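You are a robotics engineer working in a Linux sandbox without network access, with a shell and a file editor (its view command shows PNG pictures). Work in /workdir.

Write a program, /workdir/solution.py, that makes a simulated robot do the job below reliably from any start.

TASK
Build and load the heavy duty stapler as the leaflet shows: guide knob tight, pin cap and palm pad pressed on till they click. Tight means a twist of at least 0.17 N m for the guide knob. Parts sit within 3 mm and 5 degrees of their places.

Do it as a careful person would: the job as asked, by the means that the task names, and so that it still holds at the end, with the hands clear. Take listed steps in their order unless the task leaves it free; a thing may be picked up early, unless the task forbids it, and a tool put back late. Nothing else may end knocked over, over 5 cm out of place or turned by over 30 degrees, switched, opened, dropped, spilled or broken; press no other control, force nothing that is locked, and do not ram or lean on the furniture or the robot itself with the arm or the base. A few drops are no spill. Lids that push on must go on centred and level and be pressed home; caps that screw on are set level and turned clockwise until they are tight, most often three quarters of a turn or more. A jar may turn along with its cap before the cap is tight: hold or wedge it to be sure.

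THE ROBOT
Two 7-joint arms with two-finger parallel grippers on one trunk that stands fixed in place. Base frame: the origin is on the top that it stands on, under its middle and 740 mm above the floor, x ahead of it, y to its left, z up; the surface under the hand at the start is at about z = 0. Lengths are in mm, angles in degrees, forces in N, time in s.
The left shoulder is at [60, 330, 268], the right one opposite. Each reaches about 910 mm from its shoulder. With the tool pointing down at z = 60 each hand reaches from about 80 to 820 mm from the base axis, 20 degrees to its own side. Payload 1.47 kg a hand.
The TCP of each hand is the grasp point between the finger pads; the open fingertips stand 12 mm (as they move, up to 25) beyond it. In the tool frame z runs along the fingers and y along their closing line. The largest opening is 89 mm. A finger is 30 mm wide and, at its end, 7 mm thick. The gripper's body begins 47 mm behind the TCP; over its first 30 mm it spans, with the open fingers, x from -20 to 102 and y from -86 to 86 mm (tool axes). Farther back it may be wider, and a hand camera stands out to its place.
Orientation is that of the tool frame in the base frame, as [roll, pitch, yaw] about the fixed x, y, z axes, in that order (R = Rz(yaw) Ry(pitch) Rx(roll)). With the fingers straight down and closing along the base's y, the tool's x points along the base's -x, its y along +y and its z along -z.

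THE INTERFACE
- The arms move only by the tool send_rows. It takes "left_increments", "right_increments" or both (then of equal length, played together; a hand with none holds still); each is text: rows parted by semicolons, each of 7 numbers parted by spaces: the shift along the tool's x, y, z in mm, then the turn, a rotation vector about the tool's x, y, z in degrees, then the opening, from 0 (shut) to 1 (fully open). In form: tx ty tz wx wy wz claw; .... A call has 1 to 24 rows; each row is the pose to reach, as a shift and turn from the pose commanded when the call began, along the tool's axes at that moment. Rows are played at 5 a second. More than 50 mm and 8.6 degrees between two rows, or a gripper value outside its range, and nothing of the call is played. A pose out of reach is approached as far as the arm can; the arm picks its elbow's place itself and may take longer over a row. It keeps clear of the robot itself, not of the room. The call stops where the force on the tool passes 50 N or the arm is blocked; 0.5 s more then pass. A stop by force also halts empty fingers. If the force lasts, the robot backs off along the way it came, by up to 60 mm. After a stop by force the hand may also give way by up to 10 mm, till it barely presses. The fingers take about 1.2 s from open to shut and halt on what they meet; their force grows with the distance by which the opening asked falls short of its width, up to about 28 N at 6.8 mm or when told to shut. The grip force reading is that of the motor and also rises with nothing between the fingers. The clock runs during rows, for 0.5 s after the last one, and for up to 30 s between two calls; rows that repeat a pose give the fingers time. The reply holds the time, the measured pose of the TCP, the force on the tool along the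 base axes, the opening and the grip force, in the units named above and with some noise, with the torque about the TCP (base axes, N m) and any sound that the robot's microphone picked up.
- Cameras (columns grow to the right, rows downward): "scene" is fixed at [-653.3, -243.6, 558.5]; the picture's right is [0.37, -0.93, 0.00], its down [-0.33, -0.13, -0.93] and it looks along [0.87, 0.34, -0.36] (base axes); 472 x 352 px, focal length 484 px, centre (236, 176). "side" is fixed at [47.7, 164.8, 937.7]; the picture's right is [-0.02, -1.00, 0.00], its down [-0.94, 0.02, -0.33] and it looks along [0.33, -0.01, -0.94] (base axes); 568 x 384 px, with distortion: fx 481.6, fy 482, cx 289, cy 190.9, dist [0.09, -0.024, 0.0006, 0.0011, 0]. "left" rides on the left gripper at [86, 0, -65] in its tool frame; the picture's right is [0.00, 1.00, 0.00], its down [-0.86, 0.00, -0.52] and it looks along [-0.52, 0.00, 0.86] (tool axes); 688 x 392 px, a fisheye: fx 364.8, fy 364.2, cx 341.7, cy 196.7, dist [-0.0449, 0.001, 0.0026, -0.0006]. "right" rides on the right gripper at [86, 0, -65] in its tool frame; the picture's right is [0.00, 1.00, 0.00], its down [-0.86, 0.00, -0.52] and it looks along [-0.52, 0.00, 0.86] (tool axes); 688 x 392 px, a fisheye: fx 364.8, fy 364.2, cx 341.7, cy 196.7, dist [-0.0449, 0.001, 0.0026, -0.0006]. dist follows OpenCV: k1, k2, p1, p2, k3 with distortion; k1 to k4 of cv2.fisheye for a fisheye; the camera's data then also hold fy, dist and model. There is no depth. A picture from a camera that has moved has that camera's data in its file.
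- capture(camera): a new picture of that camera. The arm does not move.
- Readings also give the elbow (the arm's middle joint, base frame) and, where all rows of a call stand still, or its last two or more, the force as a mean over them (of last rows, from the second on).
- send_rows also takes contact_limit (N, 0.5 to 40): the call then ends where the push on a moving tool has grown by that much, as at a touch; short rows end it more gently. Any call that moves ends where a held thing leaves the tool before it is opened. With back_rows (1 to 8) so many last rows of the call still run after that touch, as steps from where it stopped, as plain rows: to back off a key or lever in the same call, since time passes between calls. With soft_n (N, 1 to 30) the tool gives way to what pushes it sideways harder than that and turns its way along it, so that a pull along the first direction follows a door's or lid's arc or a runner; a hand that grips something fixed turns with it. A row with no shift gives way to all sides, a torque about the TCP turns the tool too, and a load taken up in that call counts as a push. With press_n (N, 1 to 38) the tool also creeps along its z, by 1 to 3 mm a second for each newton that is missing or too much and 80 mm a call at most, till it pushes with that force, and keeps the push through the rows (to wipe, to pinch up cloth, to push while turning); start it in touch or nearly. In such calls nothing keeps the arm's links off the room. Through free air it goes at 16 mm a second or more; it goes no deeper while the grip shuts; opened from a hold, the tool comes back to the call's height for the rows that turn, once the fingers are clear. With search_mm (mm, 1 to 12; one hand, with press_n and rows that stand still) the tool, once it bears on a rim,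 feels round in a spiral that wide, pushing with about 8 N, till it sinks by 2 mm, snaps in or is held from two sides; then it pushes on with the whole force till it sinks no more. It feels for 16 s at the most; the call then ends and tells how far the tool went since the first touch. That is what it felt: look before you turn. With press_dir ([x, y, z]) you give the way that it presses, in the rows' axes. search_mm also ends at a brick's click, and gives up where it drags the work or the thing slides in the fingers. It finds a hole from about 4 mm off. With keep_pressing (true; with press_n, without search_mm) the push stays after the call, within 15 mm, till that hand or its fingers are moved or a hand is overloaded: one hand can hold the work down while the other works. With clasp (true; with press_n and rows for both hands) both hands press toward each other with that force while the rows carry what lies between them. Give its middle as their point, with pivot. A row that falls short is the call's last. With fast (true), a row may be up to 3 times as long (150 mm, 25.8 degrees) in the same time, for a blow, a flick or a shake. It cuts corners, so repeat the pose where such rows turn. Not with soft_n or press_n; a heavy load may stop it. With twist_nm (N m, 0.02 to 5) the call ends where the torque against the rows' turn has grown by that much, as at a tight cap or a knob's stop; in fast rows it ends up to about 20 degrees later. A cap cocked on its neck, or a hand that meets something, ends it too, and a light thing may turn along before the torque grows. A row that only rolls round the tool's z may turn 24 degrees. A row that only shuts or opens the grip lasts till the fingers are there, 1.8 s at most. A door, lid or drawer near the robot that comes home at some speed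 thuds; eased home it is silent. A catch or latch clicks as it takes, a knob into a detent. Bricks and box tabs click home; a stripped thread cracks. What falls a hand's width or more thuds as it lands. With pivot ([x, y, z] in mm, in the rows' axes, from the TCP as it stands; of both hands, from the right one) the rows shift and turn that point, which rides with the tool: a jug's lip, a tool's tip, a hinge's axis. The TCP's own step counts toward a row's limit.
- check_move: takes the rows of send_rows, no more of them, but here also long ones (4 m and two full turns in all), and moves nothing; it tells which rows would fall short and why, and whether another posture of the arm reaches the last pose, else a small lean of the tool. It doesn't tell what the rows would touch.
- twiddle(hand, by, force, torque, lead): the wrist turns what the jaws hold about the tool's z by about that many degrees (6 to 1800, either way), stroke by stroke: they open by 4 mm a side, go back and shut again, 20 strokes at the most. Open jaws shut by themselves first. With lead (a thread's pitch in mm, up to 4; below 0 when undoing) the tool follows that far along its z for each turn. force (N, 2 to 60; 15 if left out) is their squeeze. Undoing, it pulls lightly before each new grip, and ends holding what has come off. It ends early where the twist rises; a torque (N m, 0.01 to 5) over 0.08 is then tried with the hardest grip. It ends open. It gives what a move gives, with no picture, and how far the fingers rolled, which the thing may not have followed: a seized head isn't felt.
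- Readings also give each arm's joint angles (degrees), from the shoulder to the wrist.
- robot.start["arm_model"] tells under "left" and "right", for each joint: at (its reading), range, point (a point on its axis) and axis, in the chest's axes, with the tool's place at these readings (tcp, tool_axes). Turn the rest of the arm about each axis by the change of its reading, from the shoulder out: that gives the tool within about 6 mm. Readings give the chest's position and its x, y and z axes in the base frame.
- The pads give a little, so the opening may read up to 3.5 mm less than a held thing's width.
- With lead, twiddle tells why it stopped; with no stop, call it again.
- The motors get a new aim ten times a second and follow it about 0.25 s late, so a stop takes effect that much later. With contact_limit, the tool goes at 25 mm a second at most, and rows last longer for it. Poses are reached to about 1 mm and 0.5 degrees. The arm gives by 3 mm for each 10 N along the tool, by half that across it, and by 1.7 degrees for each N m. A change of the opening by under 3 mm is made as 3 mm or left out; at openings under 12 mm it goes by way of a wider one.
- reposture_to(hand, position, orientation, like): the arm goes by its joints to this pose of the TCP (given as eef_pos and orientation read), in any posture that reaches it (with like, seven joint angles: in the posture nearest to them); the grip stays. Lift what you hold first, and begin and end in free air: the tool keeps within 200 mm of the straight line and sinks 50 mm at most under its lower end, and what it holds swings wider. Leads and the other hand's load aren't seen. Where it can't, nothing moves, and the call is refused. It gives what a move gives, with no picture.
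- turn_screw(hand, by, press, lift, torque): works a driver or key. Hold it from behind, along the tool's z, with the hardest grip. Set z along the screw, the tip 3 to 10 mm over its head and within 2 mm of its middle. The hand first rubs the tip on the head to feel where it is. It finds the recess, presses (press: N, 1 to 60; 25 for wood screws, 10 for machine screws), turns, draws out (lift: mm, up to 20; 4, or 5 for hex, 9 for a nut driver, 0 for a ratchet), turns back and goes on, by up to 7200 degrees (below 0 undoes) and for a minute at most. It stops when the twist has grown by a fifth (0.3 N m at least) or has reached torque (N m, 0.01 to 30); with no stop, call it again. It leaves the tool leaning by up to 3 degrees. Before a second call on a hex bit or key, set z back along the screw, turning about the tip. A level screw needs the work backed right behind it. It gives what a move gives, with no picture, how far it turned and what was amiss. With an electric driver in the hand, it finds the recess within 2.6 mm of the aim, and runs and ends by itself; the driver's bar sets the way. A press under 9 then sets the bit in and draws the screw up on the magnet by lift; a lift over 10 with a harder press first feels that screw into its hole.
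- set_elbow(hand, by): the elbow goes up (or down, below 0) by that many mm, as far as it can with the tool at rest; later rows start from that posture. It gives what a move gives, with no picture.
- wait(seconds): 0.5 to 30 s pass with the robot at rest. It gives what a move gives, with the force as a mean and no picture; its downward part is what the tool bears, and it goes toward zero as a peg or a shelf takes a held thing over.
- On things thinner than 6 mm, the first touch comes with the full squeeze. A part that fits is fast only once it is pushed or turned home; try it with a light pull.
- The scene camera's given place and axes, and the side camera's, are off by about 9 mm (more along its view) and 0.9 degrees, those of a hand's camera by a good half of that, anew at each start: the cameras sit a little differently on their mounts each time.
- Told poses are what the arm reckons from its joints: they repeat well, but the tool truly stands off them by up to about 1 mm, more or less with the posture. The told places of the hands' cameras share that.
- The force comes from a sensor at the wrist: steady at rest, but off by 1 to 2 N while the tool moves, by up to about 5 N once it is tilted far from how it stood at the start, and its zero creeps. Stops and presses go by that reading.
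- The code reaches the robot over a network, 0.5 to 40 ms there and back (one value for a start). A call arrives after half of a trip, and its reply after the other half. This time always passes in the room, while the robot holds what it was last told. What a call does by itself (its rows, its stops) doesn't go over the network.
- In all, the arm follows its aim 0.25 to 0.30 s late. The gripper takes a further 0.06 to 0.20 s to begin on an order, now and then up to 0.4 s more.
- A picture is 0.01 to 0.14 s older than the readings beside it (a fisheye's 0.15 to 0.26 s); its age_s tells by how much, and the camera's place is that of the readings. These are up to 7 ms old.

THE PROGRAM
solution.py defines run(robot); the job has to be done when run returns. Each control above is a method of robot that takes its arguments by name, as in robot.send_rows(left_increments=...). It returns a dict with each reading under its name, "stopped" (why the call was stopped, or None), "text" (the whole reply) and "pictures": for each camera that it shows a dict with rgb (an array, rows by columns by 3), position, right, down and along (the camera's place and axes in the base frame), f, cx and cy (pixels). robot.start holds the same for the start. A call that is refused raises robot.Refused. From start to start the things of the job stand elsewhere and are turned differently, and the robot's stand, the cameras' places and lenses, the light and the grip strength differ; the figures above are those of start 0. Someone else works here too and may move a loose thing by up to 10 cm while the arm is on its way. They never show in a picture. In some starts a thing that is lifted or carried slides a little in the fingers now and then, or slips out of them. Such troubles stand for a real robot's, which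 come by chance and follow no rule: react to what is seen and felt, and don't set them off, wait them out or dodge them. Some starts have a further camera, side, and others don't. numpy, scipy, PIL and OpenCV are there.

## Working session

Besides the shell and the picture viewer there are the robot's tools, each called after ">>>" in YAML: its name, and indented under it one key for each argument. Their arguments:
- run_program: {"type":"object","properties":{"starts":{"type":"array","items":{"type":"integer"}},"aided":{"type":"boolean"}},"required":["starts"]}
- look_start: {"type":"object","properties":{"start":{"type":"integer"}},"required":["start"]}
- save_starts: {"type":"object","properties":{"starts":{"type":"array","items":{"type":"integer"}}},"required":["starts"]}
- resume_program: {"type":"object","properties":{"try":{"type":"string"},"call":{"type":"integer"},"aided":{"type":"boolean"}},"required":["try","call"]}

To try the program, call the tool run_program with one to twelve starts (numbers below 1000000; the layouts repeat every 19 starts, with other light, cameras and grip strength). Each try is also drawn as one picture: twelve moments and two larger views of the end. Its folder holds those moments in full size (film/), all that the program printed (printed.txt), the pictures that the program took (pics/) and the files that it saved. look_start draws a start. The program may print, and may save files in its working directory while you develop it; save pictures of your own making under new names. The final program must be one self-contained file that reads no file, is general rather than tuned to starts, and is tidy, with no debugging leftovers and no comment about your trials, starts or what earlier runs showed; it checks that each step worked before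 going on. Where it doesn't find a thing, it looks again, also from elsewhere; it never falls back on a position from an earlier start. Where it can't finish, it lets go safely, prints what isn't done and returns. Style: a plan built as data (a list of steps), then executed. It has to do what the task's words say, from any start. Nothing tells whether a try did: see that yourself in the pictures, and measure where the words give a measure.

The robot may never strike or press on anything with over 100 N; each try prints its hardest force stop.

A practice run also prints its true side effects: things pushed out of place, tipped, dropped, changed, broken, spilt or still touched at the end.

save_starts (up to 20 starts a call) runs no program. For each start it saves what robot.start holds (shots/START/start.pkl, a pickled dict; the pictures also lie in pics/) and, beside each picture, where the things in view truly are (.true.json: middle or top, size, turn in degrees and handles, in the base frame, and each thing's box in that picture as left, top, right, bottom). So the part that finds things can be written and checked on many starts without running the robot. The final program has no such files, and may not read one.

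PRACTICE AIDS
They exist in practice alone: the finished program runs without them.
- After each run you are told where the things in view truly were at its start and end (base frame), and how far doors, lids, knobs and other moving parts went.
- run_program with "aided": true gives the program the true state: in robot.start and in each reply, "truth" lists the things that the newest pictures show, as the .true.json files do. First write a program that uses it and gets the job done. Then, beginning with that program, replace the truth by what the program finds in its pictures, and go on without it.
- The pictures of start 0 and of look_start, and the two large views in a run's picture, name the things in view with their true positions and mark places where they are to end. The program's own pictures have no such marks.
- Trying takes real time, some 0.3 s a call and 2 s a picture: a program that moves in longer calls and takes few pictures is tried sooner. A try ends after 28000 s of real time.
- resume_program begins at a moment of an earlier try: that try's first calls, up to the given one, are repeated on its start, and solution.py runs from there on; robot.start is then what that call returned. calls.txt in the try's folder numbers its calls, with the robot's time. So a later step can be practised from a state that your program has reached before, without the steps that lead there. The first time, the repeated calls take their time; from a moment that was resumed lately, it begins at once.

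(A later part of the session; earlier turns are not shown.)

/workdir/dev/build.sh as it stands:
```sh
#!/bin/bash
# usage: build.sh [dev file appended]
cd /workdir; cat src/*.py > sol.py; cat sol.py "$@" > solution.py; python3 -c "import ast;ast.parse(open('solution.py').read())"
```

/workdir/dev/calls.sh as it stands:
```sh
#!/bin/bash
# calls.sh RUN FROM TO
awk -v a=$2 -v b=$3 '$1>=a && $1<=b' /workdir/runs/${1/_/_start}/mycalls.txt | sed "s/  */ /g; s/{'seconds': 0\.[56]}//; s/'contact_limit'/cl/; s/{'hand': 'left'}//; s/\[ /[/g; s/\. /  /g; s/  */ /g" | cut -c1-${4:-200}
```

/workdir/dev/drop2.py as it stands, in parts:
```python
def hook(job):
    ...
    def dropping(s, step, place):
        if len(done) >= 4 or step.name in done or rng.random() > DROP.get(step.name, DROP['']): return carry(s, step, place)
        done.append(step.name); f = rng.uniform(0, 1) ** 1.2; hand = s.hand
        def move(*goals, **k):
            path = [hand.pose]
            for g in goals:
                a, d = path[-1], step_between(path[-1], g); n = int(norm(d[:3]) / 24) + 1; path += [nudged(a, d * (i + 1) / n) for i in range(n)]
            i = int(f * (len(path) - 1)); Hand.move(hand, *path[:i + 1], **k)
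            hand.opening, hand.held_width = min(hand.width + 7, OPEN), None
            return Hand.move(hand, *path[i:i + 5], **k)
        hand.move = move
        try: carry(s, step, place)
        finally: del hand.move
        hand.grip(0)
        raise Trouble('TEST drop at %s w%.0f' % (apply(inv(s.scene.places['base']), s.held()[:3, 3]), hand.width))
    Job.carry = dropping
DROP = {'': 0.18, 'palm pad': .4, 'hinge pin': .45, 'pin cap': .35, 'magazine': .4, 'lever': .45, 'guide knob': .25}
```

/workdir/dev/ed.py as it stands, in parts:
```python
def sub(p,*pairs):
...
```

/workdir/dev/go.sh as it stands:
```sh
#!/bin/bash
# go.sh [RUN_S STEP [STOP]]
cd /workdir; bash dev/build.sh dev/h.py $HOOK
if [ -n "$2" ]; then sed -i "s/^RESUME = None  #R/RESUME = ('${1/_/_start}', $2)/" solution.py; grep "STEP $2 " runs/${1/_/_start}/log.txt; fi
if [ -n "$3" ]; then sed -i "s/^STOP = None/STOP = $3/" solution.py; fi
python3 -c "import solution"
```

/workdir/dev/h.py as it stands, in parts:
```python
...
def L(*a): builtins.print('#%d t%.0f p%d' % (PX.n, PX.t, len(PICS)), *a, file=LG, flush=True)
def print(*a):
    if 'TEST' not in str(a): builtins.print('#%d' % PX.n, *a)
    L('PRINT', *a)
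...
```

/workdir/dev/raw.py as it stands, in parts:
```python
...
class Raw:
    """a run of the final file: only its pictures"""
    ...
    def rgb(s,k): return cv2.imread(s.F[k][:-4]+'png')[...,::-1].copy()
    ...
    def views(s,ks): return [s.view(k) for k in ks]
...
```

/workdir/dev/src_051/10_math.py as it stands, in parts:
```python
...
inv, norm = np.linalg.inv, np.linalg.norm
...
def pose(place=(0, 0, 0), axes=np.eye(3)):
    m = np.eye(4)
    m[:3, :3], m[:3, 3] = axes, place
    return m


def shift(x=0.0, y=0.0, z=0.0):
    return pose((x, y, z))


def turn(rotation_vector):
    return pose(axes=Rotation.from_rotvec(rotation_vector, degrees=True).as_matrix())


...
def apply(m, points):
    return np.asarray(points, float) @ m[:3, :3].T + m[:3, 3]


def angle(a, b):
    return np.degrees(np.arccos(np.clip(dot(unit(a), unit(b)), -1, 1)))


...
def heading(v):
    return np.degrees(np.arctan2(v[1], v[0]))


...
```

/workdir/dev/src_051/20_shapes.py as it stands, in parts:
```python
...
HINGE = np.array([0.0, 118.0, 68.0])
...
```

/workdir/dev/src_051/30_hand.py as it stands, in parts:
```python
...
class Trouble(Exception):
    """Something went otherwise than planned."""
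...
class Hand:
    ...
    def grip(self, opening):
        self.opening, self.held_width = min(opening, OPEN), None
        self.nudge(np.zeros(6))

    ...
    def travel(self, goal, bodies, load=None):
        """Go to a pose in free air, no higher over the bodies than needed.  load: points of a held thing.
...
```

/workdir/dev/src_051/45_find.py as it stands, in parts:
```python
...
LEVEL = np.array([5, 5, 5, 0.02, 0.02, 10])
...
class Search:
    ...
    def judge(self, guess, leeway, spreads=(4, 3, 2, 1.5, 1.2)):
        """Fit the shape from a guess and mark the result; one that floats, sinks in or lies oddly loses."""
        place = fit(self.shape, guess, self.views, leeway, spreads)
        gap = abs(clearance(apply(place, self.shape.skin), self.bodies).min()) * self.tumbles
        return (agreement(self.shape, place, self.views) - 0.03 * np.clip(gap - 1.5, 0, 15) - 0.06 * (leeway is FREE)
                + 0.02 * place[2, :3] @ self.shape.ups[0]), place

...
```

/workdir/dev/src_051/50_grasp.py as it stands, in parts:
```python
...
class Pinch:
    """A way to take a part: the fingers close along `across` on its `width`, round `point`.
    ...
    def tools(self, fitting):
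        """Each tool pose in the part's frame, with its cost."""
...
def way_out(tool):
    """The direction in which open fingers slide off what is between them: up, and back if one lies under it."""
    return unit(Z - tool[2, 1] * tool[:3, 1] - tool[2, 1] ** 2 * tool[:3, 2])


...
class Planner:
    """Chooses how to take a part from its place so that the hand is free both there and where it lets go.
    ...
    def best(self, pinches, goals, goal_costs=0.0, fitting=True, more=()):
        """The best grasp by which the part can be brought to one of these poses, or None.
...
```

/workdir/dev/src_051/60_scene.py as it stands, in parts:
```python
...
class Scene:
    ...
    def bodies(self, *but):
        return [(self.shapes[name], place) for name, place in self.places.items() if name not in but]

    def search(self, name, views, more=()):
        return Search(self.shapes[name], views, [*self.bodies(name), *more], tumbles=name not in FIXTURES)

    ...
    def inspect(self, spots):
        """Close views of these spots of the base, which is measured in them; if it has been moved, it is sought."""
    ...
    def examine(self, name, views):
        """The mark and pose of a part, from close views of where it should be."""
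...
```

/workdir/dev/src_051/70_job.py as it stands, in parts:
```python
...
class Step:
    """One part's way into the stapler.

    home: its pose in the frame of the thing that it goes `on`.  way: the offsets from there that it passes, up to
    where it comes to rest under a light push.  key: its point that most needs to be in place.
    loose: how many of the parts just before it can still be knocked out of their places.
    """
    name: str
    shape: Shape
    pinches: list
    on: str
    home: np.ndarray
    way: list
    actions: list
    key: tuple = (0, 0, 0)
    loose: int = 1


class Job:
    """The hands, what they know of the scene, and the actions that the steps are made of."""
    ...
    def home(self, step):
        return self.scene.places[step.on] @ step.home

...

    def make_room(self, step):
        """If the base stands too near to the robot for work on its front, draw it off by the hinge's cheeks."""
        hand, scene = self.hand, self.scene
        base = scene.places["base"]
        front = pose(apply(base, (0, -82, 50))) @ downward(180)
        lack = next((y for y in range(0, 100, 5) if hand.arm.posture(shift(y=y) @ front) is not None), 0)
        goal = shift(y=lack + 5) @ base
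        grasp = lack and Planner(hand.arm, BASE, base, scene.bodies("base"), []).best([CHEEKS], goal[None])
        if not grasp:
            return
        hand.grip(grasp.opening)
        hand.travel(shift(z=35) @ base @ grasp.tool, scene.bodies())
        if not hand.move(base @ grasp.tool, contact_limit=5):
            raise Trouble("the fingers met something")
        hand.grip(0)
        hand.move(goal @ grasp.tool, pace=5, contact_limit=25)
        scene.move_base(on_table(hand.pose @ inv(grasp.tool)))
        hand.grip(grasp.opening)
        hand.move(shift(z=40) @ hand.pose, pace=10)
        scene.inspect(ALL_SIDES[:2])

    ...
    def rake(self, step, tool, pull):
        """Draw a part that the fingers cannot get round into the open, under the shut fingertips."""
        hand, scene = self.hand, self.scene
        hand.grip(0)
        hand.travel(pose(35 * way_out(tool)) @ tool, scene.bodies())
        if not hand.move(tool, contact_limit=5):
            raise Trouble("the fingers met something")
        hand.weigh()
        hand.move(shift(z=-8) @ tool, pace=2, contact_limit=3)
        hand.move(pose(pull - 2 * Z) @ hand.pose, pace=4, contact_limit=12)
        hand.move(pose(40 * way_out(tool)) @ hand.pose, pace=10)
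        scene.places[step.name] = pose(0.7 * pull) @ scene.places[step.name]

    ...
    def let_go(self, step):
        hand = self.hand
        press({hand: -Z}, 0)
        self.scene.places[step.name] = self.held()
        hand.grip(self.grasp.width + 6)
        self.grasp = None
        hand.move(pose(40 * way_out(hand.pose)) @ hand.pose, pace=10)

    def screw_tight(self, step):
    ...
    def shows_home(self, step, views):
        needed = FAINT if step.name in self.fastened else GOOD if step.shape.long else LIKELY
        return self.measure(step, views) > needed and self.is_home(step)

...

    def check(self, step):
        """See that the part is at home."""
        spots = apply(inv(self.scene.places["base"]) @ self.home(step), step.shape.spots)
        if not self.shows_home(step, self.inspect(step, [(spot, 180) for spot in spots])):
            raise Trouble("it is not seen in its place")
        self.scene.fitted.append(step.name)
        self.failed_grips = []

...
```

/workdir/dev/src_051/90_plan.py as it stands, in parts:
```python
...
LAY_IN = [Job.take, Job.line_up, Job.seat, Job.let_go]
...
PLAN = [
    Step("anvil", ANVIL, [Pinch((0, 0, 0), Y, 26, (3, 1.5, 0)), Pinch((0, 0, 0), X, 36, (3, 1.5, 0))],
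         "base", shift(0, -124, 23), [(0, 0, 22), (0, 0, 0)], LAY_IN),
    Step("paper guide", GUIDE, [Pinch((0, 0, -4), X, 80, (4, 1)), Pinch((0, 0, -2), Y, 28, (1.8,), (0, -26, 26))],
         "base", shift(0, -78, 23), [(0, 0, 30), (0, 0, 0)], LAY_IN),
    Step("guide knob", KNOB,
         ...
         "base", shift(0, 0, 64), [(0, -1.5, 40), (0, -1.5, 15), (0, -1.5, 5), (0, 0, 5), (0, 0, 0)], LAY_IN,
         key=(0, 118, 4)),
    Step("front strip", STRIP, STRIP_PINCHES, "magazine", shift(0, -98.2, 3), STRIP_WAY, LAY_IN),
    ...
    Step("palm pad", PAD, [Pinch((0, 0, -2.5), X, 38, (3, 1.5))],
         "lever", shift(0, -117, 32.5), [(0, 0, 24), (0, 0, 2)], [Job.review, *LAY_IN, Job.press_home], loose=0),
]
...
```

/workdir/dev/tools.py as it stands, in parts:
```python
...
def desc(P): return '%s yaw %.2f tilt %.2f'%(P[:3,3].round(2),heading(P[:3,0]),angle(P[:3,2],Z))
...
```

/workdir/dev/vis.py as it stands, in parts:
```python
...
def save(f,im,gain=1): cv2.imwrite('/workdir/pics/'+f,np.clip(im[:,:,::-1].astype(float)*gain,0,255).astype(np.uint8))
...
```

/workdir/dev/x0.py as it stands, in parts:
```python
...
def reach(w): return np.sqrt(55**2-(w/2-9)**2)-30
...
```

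```bash
cd /workdir && dev/py <<'E'
from raw import *
R=Raw('051_357183'); sc=R.sc; B=sc.places['base']
for k,c in enumerate(R.calls):
    if 1060<c<1335: print(k,c,(inv(B)@R.tools[k])[:3,3].round(),round(heading(R.tools[k][:3,0])),round(angle(R.tools[k][:3,2],-Z)))
E
```

```text
135 1063 [-36.  21. 122.] -30 0
136 1070 [ 20. 139. 151.] 0 0
137 1076 [-45.  72. 155.] 0 15
138 1082 [183. -19. 125.] -180 0
139 1085 [233.  39. 125.] -180 15
140 1088 [192. 101. 125.] 180 0
141 1094 [180. -47. 125.] 180 0
142 1100 [ 147. -105.  133.] 180 20
143 1106 [ 153. -177.  154.] 180 0
144 1114 [180. -33. 107.] 90 0
145 1120 [  0.  -3. 155.] 95 0
146 1133 [ -3.  13. 166.] 180 0
147 1139 [ 48.  69. 167.] -180 15
148 1142 [  6. 133. 166.] 180 0
149 1146 [ 47. -81. 167.] -180 15
150 1149 [  7. -17. 167.] 180 0
151 1155 [-27. -75. 173.] 180 20
152 1159 [-192. -161.  100.] -180 0
153 1165 [-141. -104.  101.] -180 15
154 1168 [-183.  -41.  100.] -180 0
155 1172 [-149. -101.   77.] -180 4
156 1179 [112. 120. 114.] -176 10
157 1189 [ 50. 115. 146.] 180 14
158 1195 [-24. 120. 152.] 180 20
159 1198 [ 37. 166. 145.] 150 0
160 1204 [-118.  -53.   93.] -180 0
161 1207 [-109.   67.   92.] -180 0
162 1213 [-142.    9.  100.] 180 20
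163 1221 [-116.    3.   74.] 86 40
164 1235 [-77. 116.  97.] 173 51
165 1266 [ 16. 115. 146.] 180 15
166 1272 [-59. 120. 152.] -180 20
167 1275 [  4. 167. 145.] 150 0
168 1280 [-232.  -22.  268.] -180 20
169 1283 [-166.  143.  262.] -180 25
170 1287 [-19.  30. 273.] -180 15
171 1291 [180.  15. 261.] 180 28
172 1295 [  1.  61. 276.] 90 12
173 1299 [-200.   52.  273.] 90 15
174 1303 [-172.  -65.  273.] 15 15
175 1307 [ 18.  26. 279.] 0 10
176 1312 [-97.  96.  85.] -180 0
177 1318 [-147.  127.   84.] 120 0
178 1324 [-130.  122.   85.] 45 15
179 1331 [ 47.  70. 156.] -180 15
180 1334 [ -6. 147. 150.] 180 0
```

```bash
cd /workdir && dev/py <<'E'
from raw import *
R=Raw('051_357183'); sc=R.sc
for ks in (range(146,152),range(157,160),range(165,168),range(179,191)):
    V=R.views(ks)
    for _ in range(2):
        for s in PLAN[:9]: sc.places[s.name]=sc.places[s.on]@s.home
        B=sc.places['base']=sc.search('base',V).judge(sc.places['base'],LEVEL,(9,7,5,4,3,2,1.5,1.2))[1]
    m,lv=sc.examine('lever',V); f=lambda P,y: apply(inv(B)@P,(0,y,0)).round(1)
    print(ks,desc(B),'%.2f'%m,f(lv,120),f(lv,-117))
ims=[cv2.resize(R.rgb(k)[:,100:588],None,fx=.85,fy=.85) for k in (164,165,166,167,157,158)]
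save('cap357.png',np.vstack([np.hstack(ims[:3]),np.hstack(ims[3:])]))
E
sed -n 1185,1222p runs/051_start357183/calls.txt | tr '\n' ';'
```

```text
range(146, 152) [-326.49  150.81    0.2 ] yaw 4.60 tilt 0.00 1.11 [ -0.3 117.8  88.6] [   0.7 -119.2   88.5]
range(157, 160) [-326.24  150.72    0.07] yaw 4.62 tilt 0.01 0.97 [ -0.8 117.8  89.1] [   0.4 -119.2   89.1]
range(165, 168) [-323.86  154.67   -0.23] yaw 3.75 tilt 0.01 1.00 [  0.1 118.1  89.4] [   2.5 -118.8   89.5]
range(179, 191) [-324.52  155.      0.22] yaw 3.66 tilt 0.02 1.06 [  0.3 118.   88.7] [   3.2 -119.    88.8]
1185 1776.7 s send_rows;1186 1777.9 s send_rows;1187 1779.1 s send_rows;1188 1780.2 s send_rows;1189 1781.4 s send_rows;1190 1782.6 s send_rows;1191 1784.8 s send_rows;1192 1787.5 s send_rows;1193 1790.0 s reposture_to;1194 1791.2 s send_rows;1195 1792.8 s send_rows;1196 1794.3 s send_rows;1197 1796.2 s reposture_to;1198 1797.3 s wait;1199 1798.8 s send_rows;1200 1800.8 s send_rows;1201 1801.8 s wait;1202 1801.9 s capture;1203 1803.3 s send_rows;1204 1804.9 s reposture_to;1205 1806.0 s wait;1206 1807.3 s send_rows;1207 1808.4 s wait;1208 1808.4 s capture;1209 1811.4 s send_rows;1210 1812.4 s wait;1211 1812.5 s capture;1212 1816.7 s send_rows;1213 1818.2 s reposture_to;1214 1819.2 s wait;1215 1820.2 s wait;1216 1820.2 s capture;1217 1823.5 s send_rows;1218 1824.5 s wait;1219 1824.5 s capture;1220 1826.6 s reposture_to;1221 1827.6 s wait;1222 1828.7 s wait;
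```

View /workdir/pics/cap357.png

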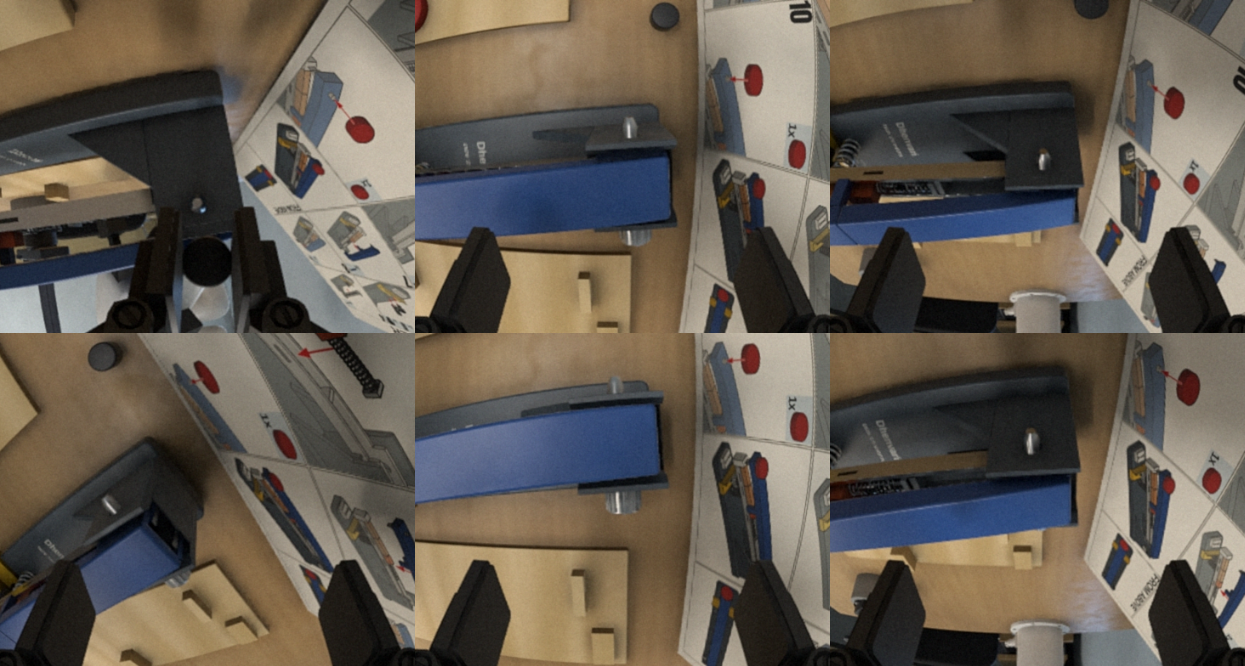

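```bash
cd /workdir && grep capture runs/051_start357183/calls.txt | sed -n '160,167p'; n=$(grep capture runs/051_start357183/calls.txt | sed -n '165p' | cut -d' ' -f1); sed -n "$((n-12)),$((n+32))p" runs/051_start357183/calls.txt | tr '\n' ';'; echo; sed -n '1399,1430p' runs/050_start117472/calls.txt | tr '\n' ';'; cat dev/c.sh;  bash dev/c.sh 050_117472 1398 1430
```

```text
1136 1687.1 s capture
1142 1696.1 s capture
1145 1700.2 s capture
1151 1706.0 s capture
1158 1718.8 s capture
1172 1751.9 s capture
1202 1801.9 s capture
1208 1808.4 s capture
1160 1722.6 s send_rows;1161 1724.6 s send_rows;1162 1730.1 s send_rows;1163 1735.5 s send_rows;1164 1738.0 s send_rows;1165 1740.0 s send_rows;1166 1742.5 s reposture_to;1167 1744.7 s send_rows;1168 1747.2 s send_rows;1169 1748.4 s wait;1170 1750.9 s send_rows;1171 1751.9 s wait;1172 1751.9 s capture;1173 1753.7 s wait;1174 1756.7 s send_rows;1175 1759.7 s send_rows;1176 1760.9 s send_rows;1177 1762.5 s send_rows;1178 1764.2 s send_rows;1179 1765.6 s send_rows;1180 1768.6 s send_rows;1181 1770.8 s send_rows;1182 1771.9 s wait;1183 1774.3 s send_rows;1184 1775.5 s send_rows;1185 1776.7 s send_rows;1186 1777.9 s send_rows;1187 1779.1 s send_rows;1188 1780.2 s send_rows;1189 1781.4 s send_rows;1190 1782.6 s send_rows;1191 1784.8 s send_rows;1192 1787.5 s send_rows;1193 1790.0 s reposture_to;1194 1791.2 s send_rows;1195 1792.8 s send_rows;1196 1794.3 s send_rows;1197 1796.2 s reposture_to;1198 1797.3 s wait;1199 1798.8 s send_rows;1200 1800.8 s send_rows;1201 1801.8 s wait;1202 1801.9 s capture;1203 1803.3 s send_rows;1204 1804.9 s reposture_to;
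1399 2062.2 s capture;1400 2064.1 s wait;1401 2067.2 s send_rows;1402 2070.3 s send_rows;1403 2071.5 s send_rows;1404 2072.7 s send_rows;1405 2074.4 s send_rows;1406 2075.6 s send_rows;1407 2078.6 s send_rows;1408 2080.8 s send_rows;1409 2081.9 s wait;1410 2084.3 s send_rows;1411 2085.4 s send_rows;1412 2086.6 s send_rows;1413 2087.8 s send_rows;1414 2089.0 s send_rows;1415 2090.2 s send_rows;1416 2091.3 s send_rows;1417 2092.5 s send_rows;1418 2093.7 s send_rows;1419 2094.9 s send_rows;1420 2096.1 s send_rows;1421 2097.2 s send_rows;1422 2098.4 s send_rows;1423 2099.6 s send_rows;1424 2100.8 s send_rows;1425 2101.9 s send_rows;1426 2104.3 s send_rows;1427 2107.1 s send_rows;1428 2109.6 s reposture_to;1429 2111.2 s send_rows;1430 2112.7 s reposture_to;#!/bin/bash
# c.sh NNN_S FROM TO : compact calls
/workdir/dev/calls.sh $1 $2 $3 400 | sed 's/ t[0-9]* send_r//; s/ t[0-9]* / /; s/stopped in row/S/; s/j\[[^]]*\] //; s/(left hand).*//; s/-0\([] ]\)/0\1/g; s/ \]/]/g; s/\.\]/]/g' | cut -c1-${4:-130}
1398 wait [-433.1 244.6 98.8] f[0.4 0.6 -1] t[-10 -13 -7] w20.0 
1400 wait [-433.1 244.6 98.8] f[0.4 0.6 -1] t[-11 -11 -7] w20.0 
1401 {cl: 4} [-433 244.5 72.7] f[0.3 0.7 -0.9] t[-11 -10 -7] w20.0 
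1402 {cl: 4} [-411.4 247.3 73.1] f[-3.8 -0.1 -0.7] t[-8 -11 -6] w20.0 S 13 
1403 [-412.6 247.6 72.8] f[0.1 0.5 -1] t[-10 -10 -6] w20.0 
1404 [-412.6 247.6 72.8] f[0.2 0.5 -1] t[-7 -11 -3] w25.6 
1405 [-412.7 239.9 112.6] f[0.3 0.7 -0.8] t[-11 -12 -7] w25.6 
1406 [-412.7 239.9 112.6] f[0.2 0.8 -1] t[-11 -12 -8] w0.0 
1407 [-435.2 245.5 105] f[0.1 0.9 -0.6] t[-15 -1 -8] w0.0 
1408 {cl: 5} [-434.7 245.6 75.7] f[0.3 0.7 -0.7] t[-13 -4 -6] w0.0 
1409 wait [-434.7 245.6 75.7] f[0.3 0.6 -0.6] t[-13 -4 -6] w0.0 
1410 {cl: 3} [-422.7 246.5 75.6] f[-0.5 0.5 -0.7] t[-12 -4 -5] w0.0 S 9 
1411 [-422.7 246.2 75.8] f[-1.9 0.6 -0.7] t[-11 0 -5] w0.0 R [-294.3 247.8 71.7] f[1.3 -1.1 0.1] t[13 -18 -15] w0.0 
1412 [-422.7 246.5 76.2] f[-4.6 0 -0.4] t[-11 0 -3] w0.0 R [-295.1 248 71.5] f[3.9 -0.4 0.9] t[17 -11 -17] w0.0 
1413 [-422.8 246.4 76.1] f[-6 -0.3 -0.2] t[-15 2 -7] w0.0 R [-295.6 248 71.6] f[6.4 -0.2 2.2] t[14 -13 -20] w0.0 
1414 [-422.6 246.2 76.4] f[-7.8 -0.2 -0.5] t[-15 -1 -6] w0.0 R [-295.6 248 71.6] f[6.9 -0.2 0.8] t[16 -13 -21] w0.0 
1415 [-422.9 246.4 76.6] f[-9.7 -0.9 -0.5] t[-13 3 -6] w0.0 R [-296.4 247.9 71.3] f[9.7 -0.4 1.9] t[17 -11 -22] w0.0 
1416 [-423 246.5 76.6] f[-10.6 -1.1 -0.6] t[-14 8 -7] w0.0 R [-296.6 247.9 71.3] f[10.7 0.4 0.9] t[18 -16 -29] w0.0 
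1417 [-422.8 246.3 77.2] f[-12.8 -0.9 -0.6] t[-11 12 -1] w0.0 R [-296.8 247.9 71.3] f[12.7 0.3 1.8] t[15 -15 -29] w0.0 
1418 [-422.8 246.4 77.4] f[-14.3 -1.8 -1.1] t[-13 13 -6] w0.0 R [-297.1 248 71.4] f[14.1 0.1 1.1] t[13 -18 -30] w0.0 
1419 [-422.4 246.5 77.1] f[-15.9 -1.5 -0.8] t[-15 12 -6] w0.0 R [-297.8 248 71.6] f[16.2 0.8 1.9] t[16 -17 -35] w0.0 snap
1420 [-422.6 246.2 77.1] f[-13.2 -0.4 -1.8] t[-16 13 -5] w0.0 R [-297.3 248.1 71.5] f[10.8 0.4 -0.6] t[15 -19 -27] w0.0 
1421 [-422.6 246.5 76.3] f[-8.8 0.4 -1] t[-14 8 -4] w0.0 R [-296.8 248.5 72.7] f[7.1 -0.3 -0.3] t[15 -18 -22] w0.0 
1422 [-422.6 246.5 76.1] f[-6.1 -0.1 -0.6] t[-13 0 -4] w0.0 R [-295.9 248 72.9] f[3.3 -0.7 -1.5] t[13 -18 -17] w0.0 
1423 [-422.7 246.2 75.5] f[-3.6 0.7 -1] t[-12 -4 -4] w0.0 R [-295.9 248.1 73.2] f[1.9 -0.9 -1.1] t[15 -18 -17] w0.0 
1424 [-422.7 246.6 75.4] f[-2.3 0.5 -0.8] t[-11 -6 -4] w0.0 R [-295.4 248.1 74.1] f[0.8 -1.2 -1.4] t[16 -16 -15] w0.0 
1425 [-422.6 246.6 75.6] f[-2.1 0.7 0] t[-11 -4 -5] w0.0 R [-295 247.6 73.3] f[0.3 -0.9 -0.2] t[11 -14 -10] w0.0 
1426 [-434 245.4 115.2] f[0.4 0.7 -0.8] t[-11 -7 -5] w0.0 
1427 [-434 245.3 115.1] f[0.4 0.7 -0.8] t[-12 -6 -6] w0.0 R [-280.7 249 232.5] f[-0.8 -1.2 0] t[15 -12 -11] w0.0 
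1428 repost {'hand': 'right'} [-433.9 245.4 115] f[0.4 0.5 -0.7] t[-11 -5 -5] w0.0 
1429 [-434.8 245.3 179.9] f[0.5 0.6 -0.8] t[-16 -5 -9] w0.0 
1430 repost [-377.3 313.8 179.9] f[1 0.7 -0.9] t[-11 16 -1] w0.0 
```

```bash
cd /workdir && cat > dev/probe.py <<'E'
import numpy as np, pickle
def run(robot):
    c,s=np.cos(np.radians(135)),np.sin(np.radians(135)); R=np.array([[c,-s,0],[s,c,0],[0,0,1]])
    def show(r):
        for h in('left','right'):
            print(h,(R@r[h+'_eef_pos']).round(1),r[h+'_orientation'],'f',(R@r.get(h+'_mean force',r[h+'_ft_force'])).round(1),'t',(R@r[h+'_torque']).round(2),r[h+'_gripper_width'])
        print(r.get('stopped'),r.get('heard'))
    show(robot.start); T={}
    for cam in('left','right','scene','side'):
        try: r=robot.capture(camera=cam)
        except Exception: continue
        for t in r.get('truth') or []: T[t['name']]=t
    for n in('stapler base','hinge pin','pin cap','stapler lever'):
        if n in T: print(n,(R@T[n]['centre']).round(1),T[n]['yaw'],T[n]['tilt'])
E
cp dev/probe.py solution.py
```

```text
(no output)
```

>>> resume_program:
  try: "051_start357183"
  call: 1176
  aided: true

```text
start 357183: the program ran to its end; ended at 1761 s after 4 calls; force stops 0; side effects: hd pin cap is still touched; picture: runs/052_start357183/film.png
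truly, at the start (base frame, mm): stapler base middle [337.0, 124.0, 42.0], turned -130.0 degrees; anvil middle [424.0, 430.0, 12.0], turned 124.0 degrees; paper guide middle [626.0, 290.0, 14.0], turned 74.0 degrees; return spring middle [505.0, 181.0, 26.0], turned -168.0 degrees; staple magazine middle [243.0, 51.0, 30.0], turned -135.0 degrees; copper staple strip middle [556.0, 343.0, 18.0], turned -43.0 degrees; copper staple strip middle [482.0, 320.0, 18.0], turned -135.0 degrees; sprung pusher middle [445.0, 283.0, 19.0], turned -135.0 degrees; stapler lever middle [196.0, 9.0, 48.0], turned -135.0 degrees; hinge pin middle [383.0, 333.0, 24.0], turned -45.0 degrees; guide knob middle [437.0, 153.0, 11.0], turned 172.0 degrees; pin cap middle [418.0, 207.0, 16.0], turned 142.0 degrees; palm pad middle [386.0, 263.0, 16.0], turned -135.0 degrees; stapler leaflet middle [536.0, -58.0, 133.0], turned -135.0 degrees; long parts board middle [223.0, 32.0, 13.0], turned -135.0 degrees; small parts board middle [460.0, 297.0, 13.0], turned -135.0 degrees
truly, at the end (base frame, mm): stapler base middle [337.0, 124.0, 42.0], turned -131.0 degrees; anvil middle [244.0, 205.0, 23.0], turned -130.0 degrees; paper guide middle [279.0, 175.0, 23.0], turned -130.0 degrees; return spring middle [299.0, 157.0, 36.0], turned 149.0 degrees; staple magazine middle [337.0, 124.0, 64.0], turned -130.0 degrees; copper staple strip middle [297.0, 157.0, 67.0], turned -130.0 degrees; copper staple strip middle [263.0, 187.0, 67.0], turned -130.0 degrees; sprung pusher middle [342.0, 120.0, 67.0], turned -129.0 degrees; stapler lever middle [336.0, 126.0, 89.0], turned -130.0 degrees; hinge pin middle [425.0, 46.0, 68.0], turned -43.0 degrees; guide knob middle [278.0, 175.0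, 35.0], turned -83.0 degrees; pin cap middle [449.0, 72.0, 68.0], turned -60.0 degrees; palm pad middle [386.0, 263.0, 16.0], turned -135.0 degrees; stapler leaflet middle [536.0, -58.0, 133.0], turned -135.0 degrees; long parts board middle [223.0, 32.0, 13.0], turned -135.0 degrees; small parts board middle [460.0, 297.0, 13.0], turned -135.0 degrees
left [-391.9  262.9   73.6] [164.5, 48.5, 38.2] f [ 2.2 -0.9 -0.9] t [0.08 0.11 0.12] 19.6
right [-272.9  259.5   72.7] [-179.9, 45.0, -174.8] f [ 0.3 -0.1  1.3] t [-0.07 -0.08  0.01] 0.0
None None
stapler base [-326.   150.6   42. ] -131.0 0
hinge pin [-333.  268.   68.] -43.0 89
pin cap [-368.4  266.6   68. ] -60.0 90
stapler lever [-326.7  148.5   89. ] -130.0 0
```

```bash
cd /workdir; ls runs/052_start357183/pics | tail -12; python3 - <<'E'
import cv2,glob,numpy as np
F=sorted(glob.glob('/workdir/runs/052_start357183/pics/*.png'))
l=cv2.imread([f for f in F if 'left' in f][-1]); r=cv2.imread([f for f in F if 'right' in f][-1])
p=cv2.imread('/workdir/runs/051_start357183/pics/1235_left.png')
g=lambda im:(255*(cv2.resize(im[170:390,234:454],None,fx=2.2,fy=2.2,interpolation=cv2.INTER_CUBIC)/255)**.5).astype(np.uint8)
cv2.imwrite('/workdir/pics/cap357b.png',np.hstack([g(p),g(l),g(r)]))
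E
```

```text
1241_left.json
1241_left.png
1242_right.json
1242_right.png
1243_scene.json
1243_scene.png
1244_side.json
1244_side.png
```

View /workdir/pics/cap357b.png

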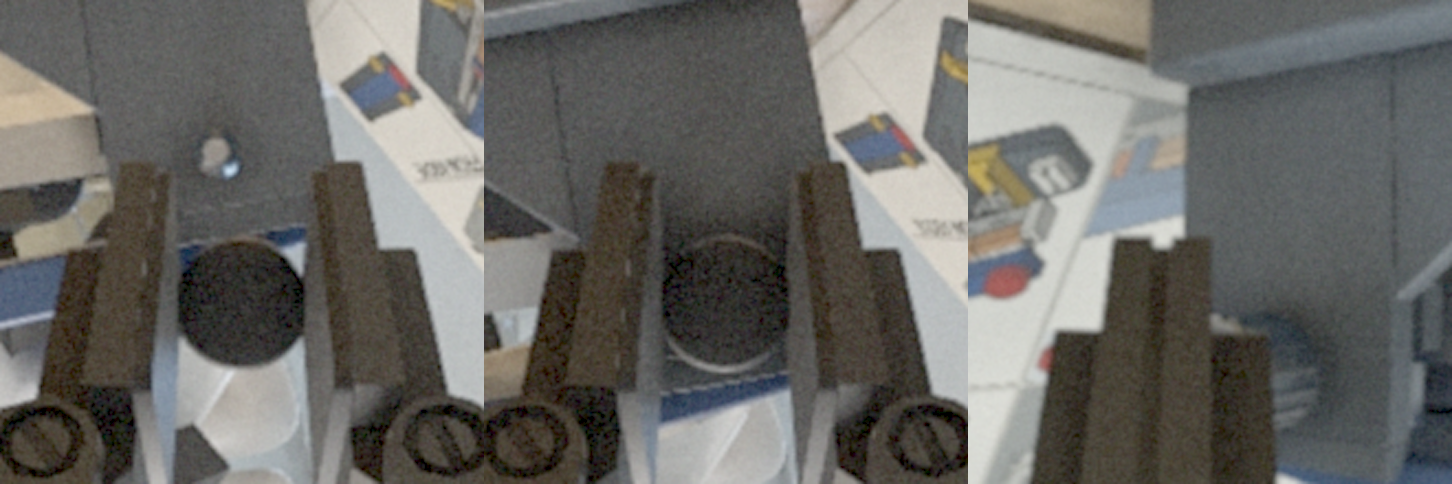

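>>> resume_program:
  try: "051_start357183"
  call: 1183
  aided: true

```text
start 357183: the program ran to its end; ended at 1774 s after 4 calls; force stops 0; side effects: hd pin is still touched; picture: runs/053_start357183/film.png
truly, at the start (base frame, mm): stapler base middle [337.0, 124.0, 42.0], turned -130.0 degrees; anvil middle [424.0, 430.0, 12.0], turned 124.0 degrees; paper guide middle [626.0, 290.0, 14.0], turned 74.0 degrees; return spring middle [505.0, 181.0, 26.0], turned -168.0 degrees; staple magazine middle [243.0, 51.0, 30.0], turned -135.0 degrees; copper staple strip middle [556.0, 343.0, 18.0], turned -43.0 degrees; copper staple strip middle [482.0, 320.0, 18.0], turned -135.0 degrees; sprung pusher middle [445.0, 283.0, 19.0], turned -135.0 degrees; stapler lever middle [196.0, 9.0, 48.0], turned -135.0 degrees; hinge pin middle [383.0, 333.0, 24.0], turned -45.0 degrees; guide knob middle [437.0, 153.0, 11.0], turned 172.0 degrees; pin cap middle [418.0, 207.0, 16.0], turned 142.0 degrees; palm pad middle [386.0, 263.0, 16.0], turned -135.0 degrees; stapler leaflet middle [536.0, -58.0, 133.0], turned -135.0 degrees; long parts board middle [223.0, 32.0, 13.0], turned -135.0 degrees; small parts board middle [460.0, 297.0, 13.0], turned -135.0 degrees
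truly, at the end (base frame, mm): stapler base middle [339.0, 120.0, 42.0], turned -131.0 degrees; anvil middle [246.0, 201.0, 23.0], turned -131.0 degrees; paper guide middle [281.0, 171.0, 23.0], turned -131.0 degrees; return spring middle [300.0, 153.0, 36.0], turned 146.0 degrees; staple magazine middle [340.0, 119.0, 64.0], turned -132.0 degrees; copper staple strip middle [301.0, 153.0, 67.0], turned -133.0 degrees; copper staple strip middle [267.0, 184.0, 67.0], turned -132.0 degrees; sprung pusher middle [345.0, 114.0, 67.0], turned -131.0 degrees; stapler lever middle [336.0, 120.0, 89.0], turned -131.0 degrees; hinge pin middle [426.0, 40.0, 68.0], turned -42.0 degrees; guide knob middle [280.0, 171.0, 35.0], turned -84.0 degrees; pin cap middle [516.0, 95.0, 9.0], turned 62.0 degrees; palm pad middle [386.0, 263.0, 16.0], turned -135.0 degrees; stapler leaflet middle [536.0, -58.0, 133.0], turned -135.0 degrees; long parts board middle [223.0, 32.0, 13.0], turned -135.0 degrees; small parts board middle [460.0, 297.0, 13.0], turned -135.0 degrees
left [-402.3  262.8   76.9] [179.9, 39.5, 50.0] f [ 2.1 -0.8 -0.8] t [0.07 0.16 0.05] 0.0
right [-270.3  260.1   71.5] [-179.6, 44.8, -174.8] f [4.6 1.1 1.4] t [-0.13 -0.11 -0.04] 0.0
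stopped in row 9 (left hand): the force on the tool changed by as much as was asked; the commanded pose now lies on the row's line, as far along as the tool got None
stapler base [-324.6  154.9   42. ] -131.0 0
hinge pin [-329.5  272.9   68. ] -42.0 90
pin cap [-432.   297.7    9. ] 62.0 4
stapler lever [-322.4  152.7   89. ] -131.0 0
```

>>> resume_program:
  try: "051_start357183"
  call: 1178
  aided: true

```text
start 357183: the program ran to its end; ended at 1764 s after 4 calls; force stops 0; side effects: none; picture: runs/054_start357183/film.png
truly, at the start (base frame, mm): stapler base middle [337.0, 124.0, 42.0], turned -130.0 degrees; anvil middle [424.0, 430.0, 12.0], turned 124.0 degrees; paper guide middle [626.0, 290.0, 14.0], turned 74.0 degrees; return spring middle [505.0, 181.0, 26.0], turned -168.0 degrees; staple magazine middle [243.0, 51.0, 30.0], turned -135.0 degrees; copper staple strip middle [556.0, 343.0, 18.0], turned -43.0 degrees; copper staple strip middle [482.0, 320.0, 18.0], turned -135.0 degrees; sprung pusher middle [445.0, 283.0, 19.0], turned -135.0 degrees; stapler lever middle [196.0, 9.0, 48.0], turned -135.0 degrees; hinge pin middle [383.0, 333.0, 24.0], turned -45.0 degrees; guide knob middle [437.0, 153.0, 11.0], turned 172.0 degrees; pin cap middle [418.0, 207.0, 16.0], turned 142.0 degrees; palm pad middle [386.0, 263.0, 16.0], turned -135.0 degrees; stapler leaflet middle [536.0, -58.0, 133.0], turned -135.0 degrees; long parts board middle [223.0, 32.0, 13.0], turned -135.0 degrees; small parts board middle [460.0, 297.0, 13.0], turned -135.0 degrees
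truly, at the end (base frame, mm): stapler base middle [337.0, 124.0, 42.0], turned -131.0 degrees; anvil middle [244.0, 205.0, 23.0], turned -130.0 degrees; paper guide middle [279.0, 175.0, 23.0], turned -130.0 degrees; return spring middle [299.0, 157.0, 36.0], turned 149.0 degrees; staple magazine middle [337.0, 124.0, 64.0], turned -130.0 degrees; copper staple strip middle [297.0, 157.0, 67.0], turned -130.0 degrees; copper staple strip middle [263.0, 187.0, 67.0], turned -130.0 degrees; sprung pusher middle [342.0, 120.0, 67.0], turned -129.0 degrees; stapler lever middle [336.0, 126.0, 89.0], turned -130.0 degrees; hinge pin middle [425.0, 46.0, 68.0], turned -41.0 degrees; guide knob middle [278.0, 175.0, 35.0], turned -83.0 degrees; pin cap middle [448.0, 73.0, 67.0], turned -41.0 degrees; palm pad middle [386.0, 263.0, 16.0], turned -135.0 degrees; stapler leaflet middle [536.0, -58.0, 133.0], turned -135.0 degrees; long parts board middle [223.0, 32.0, 13.0], turned -135.0 degrees; small parts board middle [460.0, 297.0, 13.0], turned -135.0 degrees
left [-392.2  255.6  112.7] [164.5, 48.5, 38.2] f [ 2.5 -0.8 -0.7] t [0.06 0.13 0.11] 25.6
right [-272.9  259.4   72.7] [-179.8, 45.0, -174.8] f [ 0.2 -0.1  1.3] t [-0.04 -0.13 -0.03] 0.0
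None None
stapler base [-326.   150.6   42. ] -131.0 0
hinge pin [-333.  268.   68.] -41.0 90
pin cap [-368.4  265.2   67. ] -41.0 90
stapler lever [-326.7  148.5   89. ] -130.0 0
```

>>> resume_program:
  try: "051_start357183"
  call: 1182
  aided: true

```text
start 357183: the program ran to its end; ended at 1772 s after 4 calls; force stops 0; side effects: none; picture: runs/055_start357183/film.png
truly, at the start (base frame, mm): stapler base middle [337.0, 124.0, 42.0], turned -130.0 degrees; anvil middle [424.0, 430.0, 12.0], turned 124.0 degrees; paper guide middle [626.0, 290.0, 14.0], turned 74.0 degrees; return spring middle [505.0, 181.0, 26.0], turned -168.0 degrees; staple magazine middle [243.0, 51.0, 30.0], turned -135.0 degrees; copper staple strip middle [556.0, 343.0, 18.0], turned -43.0 degrees; copper staple strip middle [482.0, 320.0, 18.0], turned -135.0 degrees; sprung pusher middle [445.0, 283.0, 19.0], turned -135.0 degrees; stapler lever middle [196.0, 9.0, 48.0], turned -135.0 degrees; hinge pin middle [383.0, 333.0, 24.0], turned -45.0 degrees; guide knob middle [437.0, 153.0, 11.0], turned 172.0 degrees; pin cap middle [418.0, 207.0, 16.0], turned 142.0 degrees; palm pad middle [386.0, 263.0, 16.0], turned -135.0 degrees; stapler leaflet middle [536.0, -58.0, 133.0], turned -135.0 degrees; long parts board middle [223.0, 32.0, 13.0], turned -135.0 degrees; small parts board middle [460.0, 297.0, 13.0], turned -135.0 degrees
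truly, at the end (base frame, mm): stapler base middle [337.0, 124.0, 42.0], turned -131.0 degrees; anvil middle [244.0, 205.0, 23.0], turned -130.0 degrees; paper guide middle [279.0, 175.0, 23.0], turned -130.0 degrees; return spring middle [299.0, 157.0, 36.0], turned 149.0 degrees; staple magazine middle [337.0, 124.0, 64.0], turned -130.0 degrees; copper staple strip middle [297.0, 157.0, 67.0], turned -130.0 degrees; copper staple strip middle [263.0, 187.0, 67.0], turned -130.0 degrees; sprung pusher middle [342.0, 120.0, 67.0], turned -129.0 degrees; stapler lever middle [336.0, 126.0, 89.0], turned -130.0 degrees; hinge pin middle [425.0, 46.0, 68.0], turned -41.0 degrees; guide knob middle [278.0, 175.0, 35.0], turned -83.0 degrees; pin cap middle [448.0, 73.0, 67.0], turned -41.0 degrees; palm pad middle [386.0, 263.0, 16.0], turned -135.0 degrees; stapler leaflet middle [536.0, -58.0, 133.0], turned -135.0 degrees; long parts board middle [223.0, 32.0, 13.0], turned -135.0 degrees; small parts board middle [460.0, 297.0, 13.0], turned -135.0 degrees
left [-414.2  261.8   75.4] [179.9, 39.9, 49.4] f [ 2.2 -0.5 -1. ] t [0.03 0.16 0.02] 0.0
right [-272.9  259.4   72.7] [-179.8, 45.0, -174.8] f [ 0.2 -0.2  1.3] t [-0.09 -0.08  0.03] 0.0
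None None
stapler base [-326.   150.6   42. ] -131.0 0
hinge pin [-333.  268.   68.] -41.0 90
pin cap [-368.4  265.2   67. ] -41.0 90
stapler lever [-326.7  148.5   89. ] -130.0 0
```

```bash
cd /workdir/dev && cat ed.py && cat drop2.py && python3 - <<'E'
from ed import sub
sub('70',
('''    loose: how many of the parts just before it can still be knocked out of their places.
''','''    loose: how many of the parts just before it can still be knocked out of their places.
    nose: the pinch that sets it in line with the base, if the hinge's play lets it swing aside.
'''),
('''    loose: int = 1
''','''    loose: int = 1
    nose: Pinch = None
'''),
('''    def make_room(self, step):
''','''    def reach(self, tool, opening):
        self.hand.grip(opening)
        self.hand.travel(pose(35 * way_out(tool)) @ tool, self.scene.bodies())
        if not self.hand.move(tool, contact_limit=5):
            raise Trouble("the fingers met something")

    def leave(self):
        self.hand.move(pose(40 * way_out(self.hand.pose)) @ self.hand.pose, pace=10)

    def make_room(self, step):
'''),
('''        hand.grip(grasp.opening)
        hand.travel(shift(z=35) @ base @ grasp.tool, scene.bodies())
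        if not hand.move(base @ grasp.tool, contact_limit=5):
            raise Trouble("the fingers met something")
''','''        self.reach(base @ grasp.tool, grasp.opening)
'''),
('''        hand.move(shift(z=40) @ hand.pose, pace=10)
''','''        self.leave()
'''),
('''        hand.grip(0)
        hand.travel(pose(35 * way_out(tool)) @ tool, scene.bodies())
        if not hand.move(tool, contact_limit=5):
            raise Trouble("the fingers met something")
''','''        self.reach(tool, 0)
'''),
('''        hand.move(pose(40 * way_out(tool)) @ hand.pose, pace=10)
''','''        self.leave()
'''),
('''        self.grasp = None
        hand.move(pose(40 * way_out(hand.pose)) @ hand.pose, pace=10)
''','''        self.grasp = None
        self.leave()
'''),
('''    def check(self, step):
''','''    def square_up(self, step):
        """If the part's nose stands aside, close the fingers on it in line with the base; tells whether they did."""
        hand, scene, base = self.hand, self.scene, self.scene.places["base"]
        nose = apply(inv(base) @ scene.places[step.name], step.nose.point)
        goal = base @ pose(nose * (0, 1, 1) - step.nose.point)
        planner = Planner(hand.arm, step.shape, goal, scene.bodies(step.name), [])
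        grasp = abs(nose[0]) > 1.8 and planner.best([step.nose], goal[None])
        if grasp:
            self.reach(grasp.goal @ grasp.tool, grasp.opening)
            hand.grip(0)
            hand.grip(grasp.opening)
            self.leave()
        return bool(grasp)

    def check(self, step):
'''),
('''        if not self.shows_home(step, self.inspect(step, [(spot, 180) for spot in spots])):
            raise Trouble("it is not seen in its place")
''','''        for tries_left in (2, 1, 0):
            if not self.shows_home(step, self.inspect(step, [(spot, 180) for spot in spots])):
                raise Trouble("it is not seen in its place")
            if not (step.nose and tries_left and self.square_up(step)):
                break
'''))
sub('90',
('''         key=(0, 118, 4)),''','''         key=(0, 118, 4), nose=Pinch((0, -100, -3.5), X, 22, (3,))),'''),
('''[Job.review, *LAY_IN, Job.press_home], loose=0),''','''[Job.review, *LAY_IN, Job.press_home], loose=0,
         nose=Pinch((0, 0, -2.5), X, 38, (3,))),'''))
E
cat > askew.py <<'E'
def hook(job):
    g = Job.check; done = set(); rng = np.random.default_rng(int(abs(PX.start['left_eef_pos'][0]) * 10))
    def check(s, step):
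        if step.nose and step.name not in done:
            done.add(step.name); sc = s.scene; B = sc.places['base']
            nose = apply(inv(B) @ s.home(step), step.nose.point); off = rng.choice([-1, 1]) * rng.uniform(2.8, 3.6)
            goal = B @ pose(HINGE) @ turn(np.degrees(off / (118 - nose[1])) * Z) @ pose(nose * (0, 1, 1) - step.nose.point - HINGE)
            grasp = Planner(s.hand.arm, step.shape, goal, sc.bodies(step.name), []).best([step.nose], goal[None])
            L('TEST askew %.1f' % off)
            if grasp:
                s.reach(grasp.goal @ grasp.tool, grasp.opening); s.hand.grip(0); s.hand.grip(grasp.opening); s.leave()
        return g(s, step)
    Job.check = check
    q = Job.square_up
    def sq(s, step):
        L('NOSE', step.name, apply(inv(s.scene.places['base']) @ s.scene.places[step.name], step.nose.point)); return q(s, step)
    Job.square_up = sq
E
cd ..; HOOK=dev/askew.py bash dev/go.sh; dev/py <<'E'
for n in ('050_117472','050_313336','050_342821','050_422383','050_630915','050_805093','045_147192','045_607179','045_342703'):
    R=Rec(n); sc=R.at(len(R.P)-1); B=sc.places['base']; o=[]
    for name in ('palm pad','magazine'):
        step=STEP[name]; H=sc.places[step.on]@step.home
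        if name=='magazine':
            for s in PLAN[5:]: sc.places.pop(s.name,None)
        nose=apply(inv(B)@H,step.nose.point); goal=B@pose(nose*(0,1,1)-step.nose.point)
        t=time.time(); g=Planner(R.hand.arm,step.shape,goal,sc.bodies(name),[]).best([step.nose],goal[None])
        T=g and inv(B)@g.goal@g.tool
        o.append(g and '%s c%d o%d %s y%s l%d %.1fs'%(name,g.cost,g.opening,T[:3,3].round(1),T[:3,1].round(2),angle(T[:3,2],-Z),time.time()-t))
    print(n,B[:2,3].round(),o)
E
```

```text
def sub(p,*pairs):
    import glob; p=glob.glob('/workdir/src/%s*'%p)[0] if '/' not in p else p
    s=open(p).read()
    for x in pairs:
        if len(x)==2:
            a,b=x; assert s.count(a)==1,(p,a,s.count(a)); s=s.replace(a,b)
        else:
            a,e,b=x; assert s.count(a)==1,(p,a,s.count(a)); i=s.index(a); j=s.index(e,i) if e else len(s); s=s[:i]+b+s[j:]
    open(p,'w').write(s)
def hook(job):
    """practice only: let parts fall on purpose, in motion, to try the recovery"""
    rng = np.random.default_rng(int(PX.start['pictures']['left']['rgb'].sum())); carry = Job.carry; done = []
    def dropping(s, step, place):
        if len(done) >= 4 or step.name in done or rng.random() > DROP.get(step.name, DROP['']): return carry(s, step, place)
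        done.append(step.name); f = rng.uniform(0, 1) ** 1.2; hand = s.hand
        def move(*goals, **k):
            path = [hand.pose]
            for g in goals:
                a, d = path[-1], step_between(path[-1], g); n = int(norm(d[:3]) / 24) + 1; path += [nudged(a, d * (i + 1) / n) for i in range(n)]
            i = int(f * (len(path) - 1)); Hand.move(hand, *path[:i + 1], **k)
            hand.opening, hand.held_width = min(hand.width + 7, OPEN), None
            return Hand.move(hand, *path[i:i + 5], **k)
        hand.move = move
        try: carry(s, step, place)
        finally: del hand.move
        hand.grip(0)
        raise Trouble('TEST drop at %s w%.0f' % (apply(inv(s.scene.places['base']), s.held()[:3, 3]), hand.width))
    Job.carry = dropping
DROP = {'': 0.18, 'palm pad': .4, 'hinge pin': .45, 'pin cap': .35, 'magazine': .4, 'lever': .45, 'guide knob': .25}
050_117472 [-343.  137.] ['palm pad c1 o52 [   0.  -119.2  140. ] y[ 1. -0. -0.] l0 0.1s', 'magazine c3 o36 [  -0.  -100.    82.5] y[ 1. -0.  0.] l0 0.1s']
050_313336 [-328.  104.] ['palm pad c2 o52 [  -0.  -119.1  139.7] y[ 1.  0. -0.] l0 0.0s', 'magazine c6 o36 [ -0.  -96.2  82.1] y[ 1. -0. -0.] l10 0.1s']
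050_342821 [-353.  137.] ['palm pad c1 o52 [  -0.  -119.1  139.9] y[ 1.  0. -0.] l0 0.0s', 'magazine c3 o36 [  -0.  -100.    82.5] y[ 1.  0. -0.] l0 0.0s']
050_422383 [-340.  102.] ['palm pad c2 o52 [   0.  -119.   139.8] y[1. 0. 0.] l0 0.0s', 'magazine c5 o36 [ -0.  -96.2  82.1] y[ 1. -0.  0.] l10 0.1s']
050_630915 [-324.  144.] ['palm pad c2 o52 [  -0.  -119.   139.9] y[1. 0. 0.] l0 0.0s', 'magazine c4 o36 [  -0.  -100.    82.5] y[1. 0. 0.] l0 0.0s']
050_805093 [-340.  141.] ['palm pad c2 o52 [  -0.  -118.6  140. ] y[ 1.  0. -0.] l0 0.0s', 'magazine c3 o36 [  -0.  -100.    82.5] y[ 1. -0.  0.] l0 0.0s']
045_147192 [-340.  137.] ['palm pad c2 o52 [   0.  -118.5  140. ] y[ 1.  0. -0.] l0 0.0s', 'magazine c4 o36 [  -0.  -100.    82.5] y[1. 0. 0.] l0 0.0s']
045_607179 [-302.  112.] ['palm pad c2 o52 [   0.  -119.2  139.8] y[1. 0. 0.] l0 0.0s', 'magazine c5 o36 [ -0.  -96.2  82.1] y[ 1. -0.  0.] l10 0.1s']
045_342703 [-343.  155.] ['palm pad c2 o52 [   0.  -119.2  139.9] y[1. 0. 0.] l0 0.0s', 'magazine c3 o36 [   0.  -100.    82.5] y[1. 0. 0.] l0 0.0s']
```

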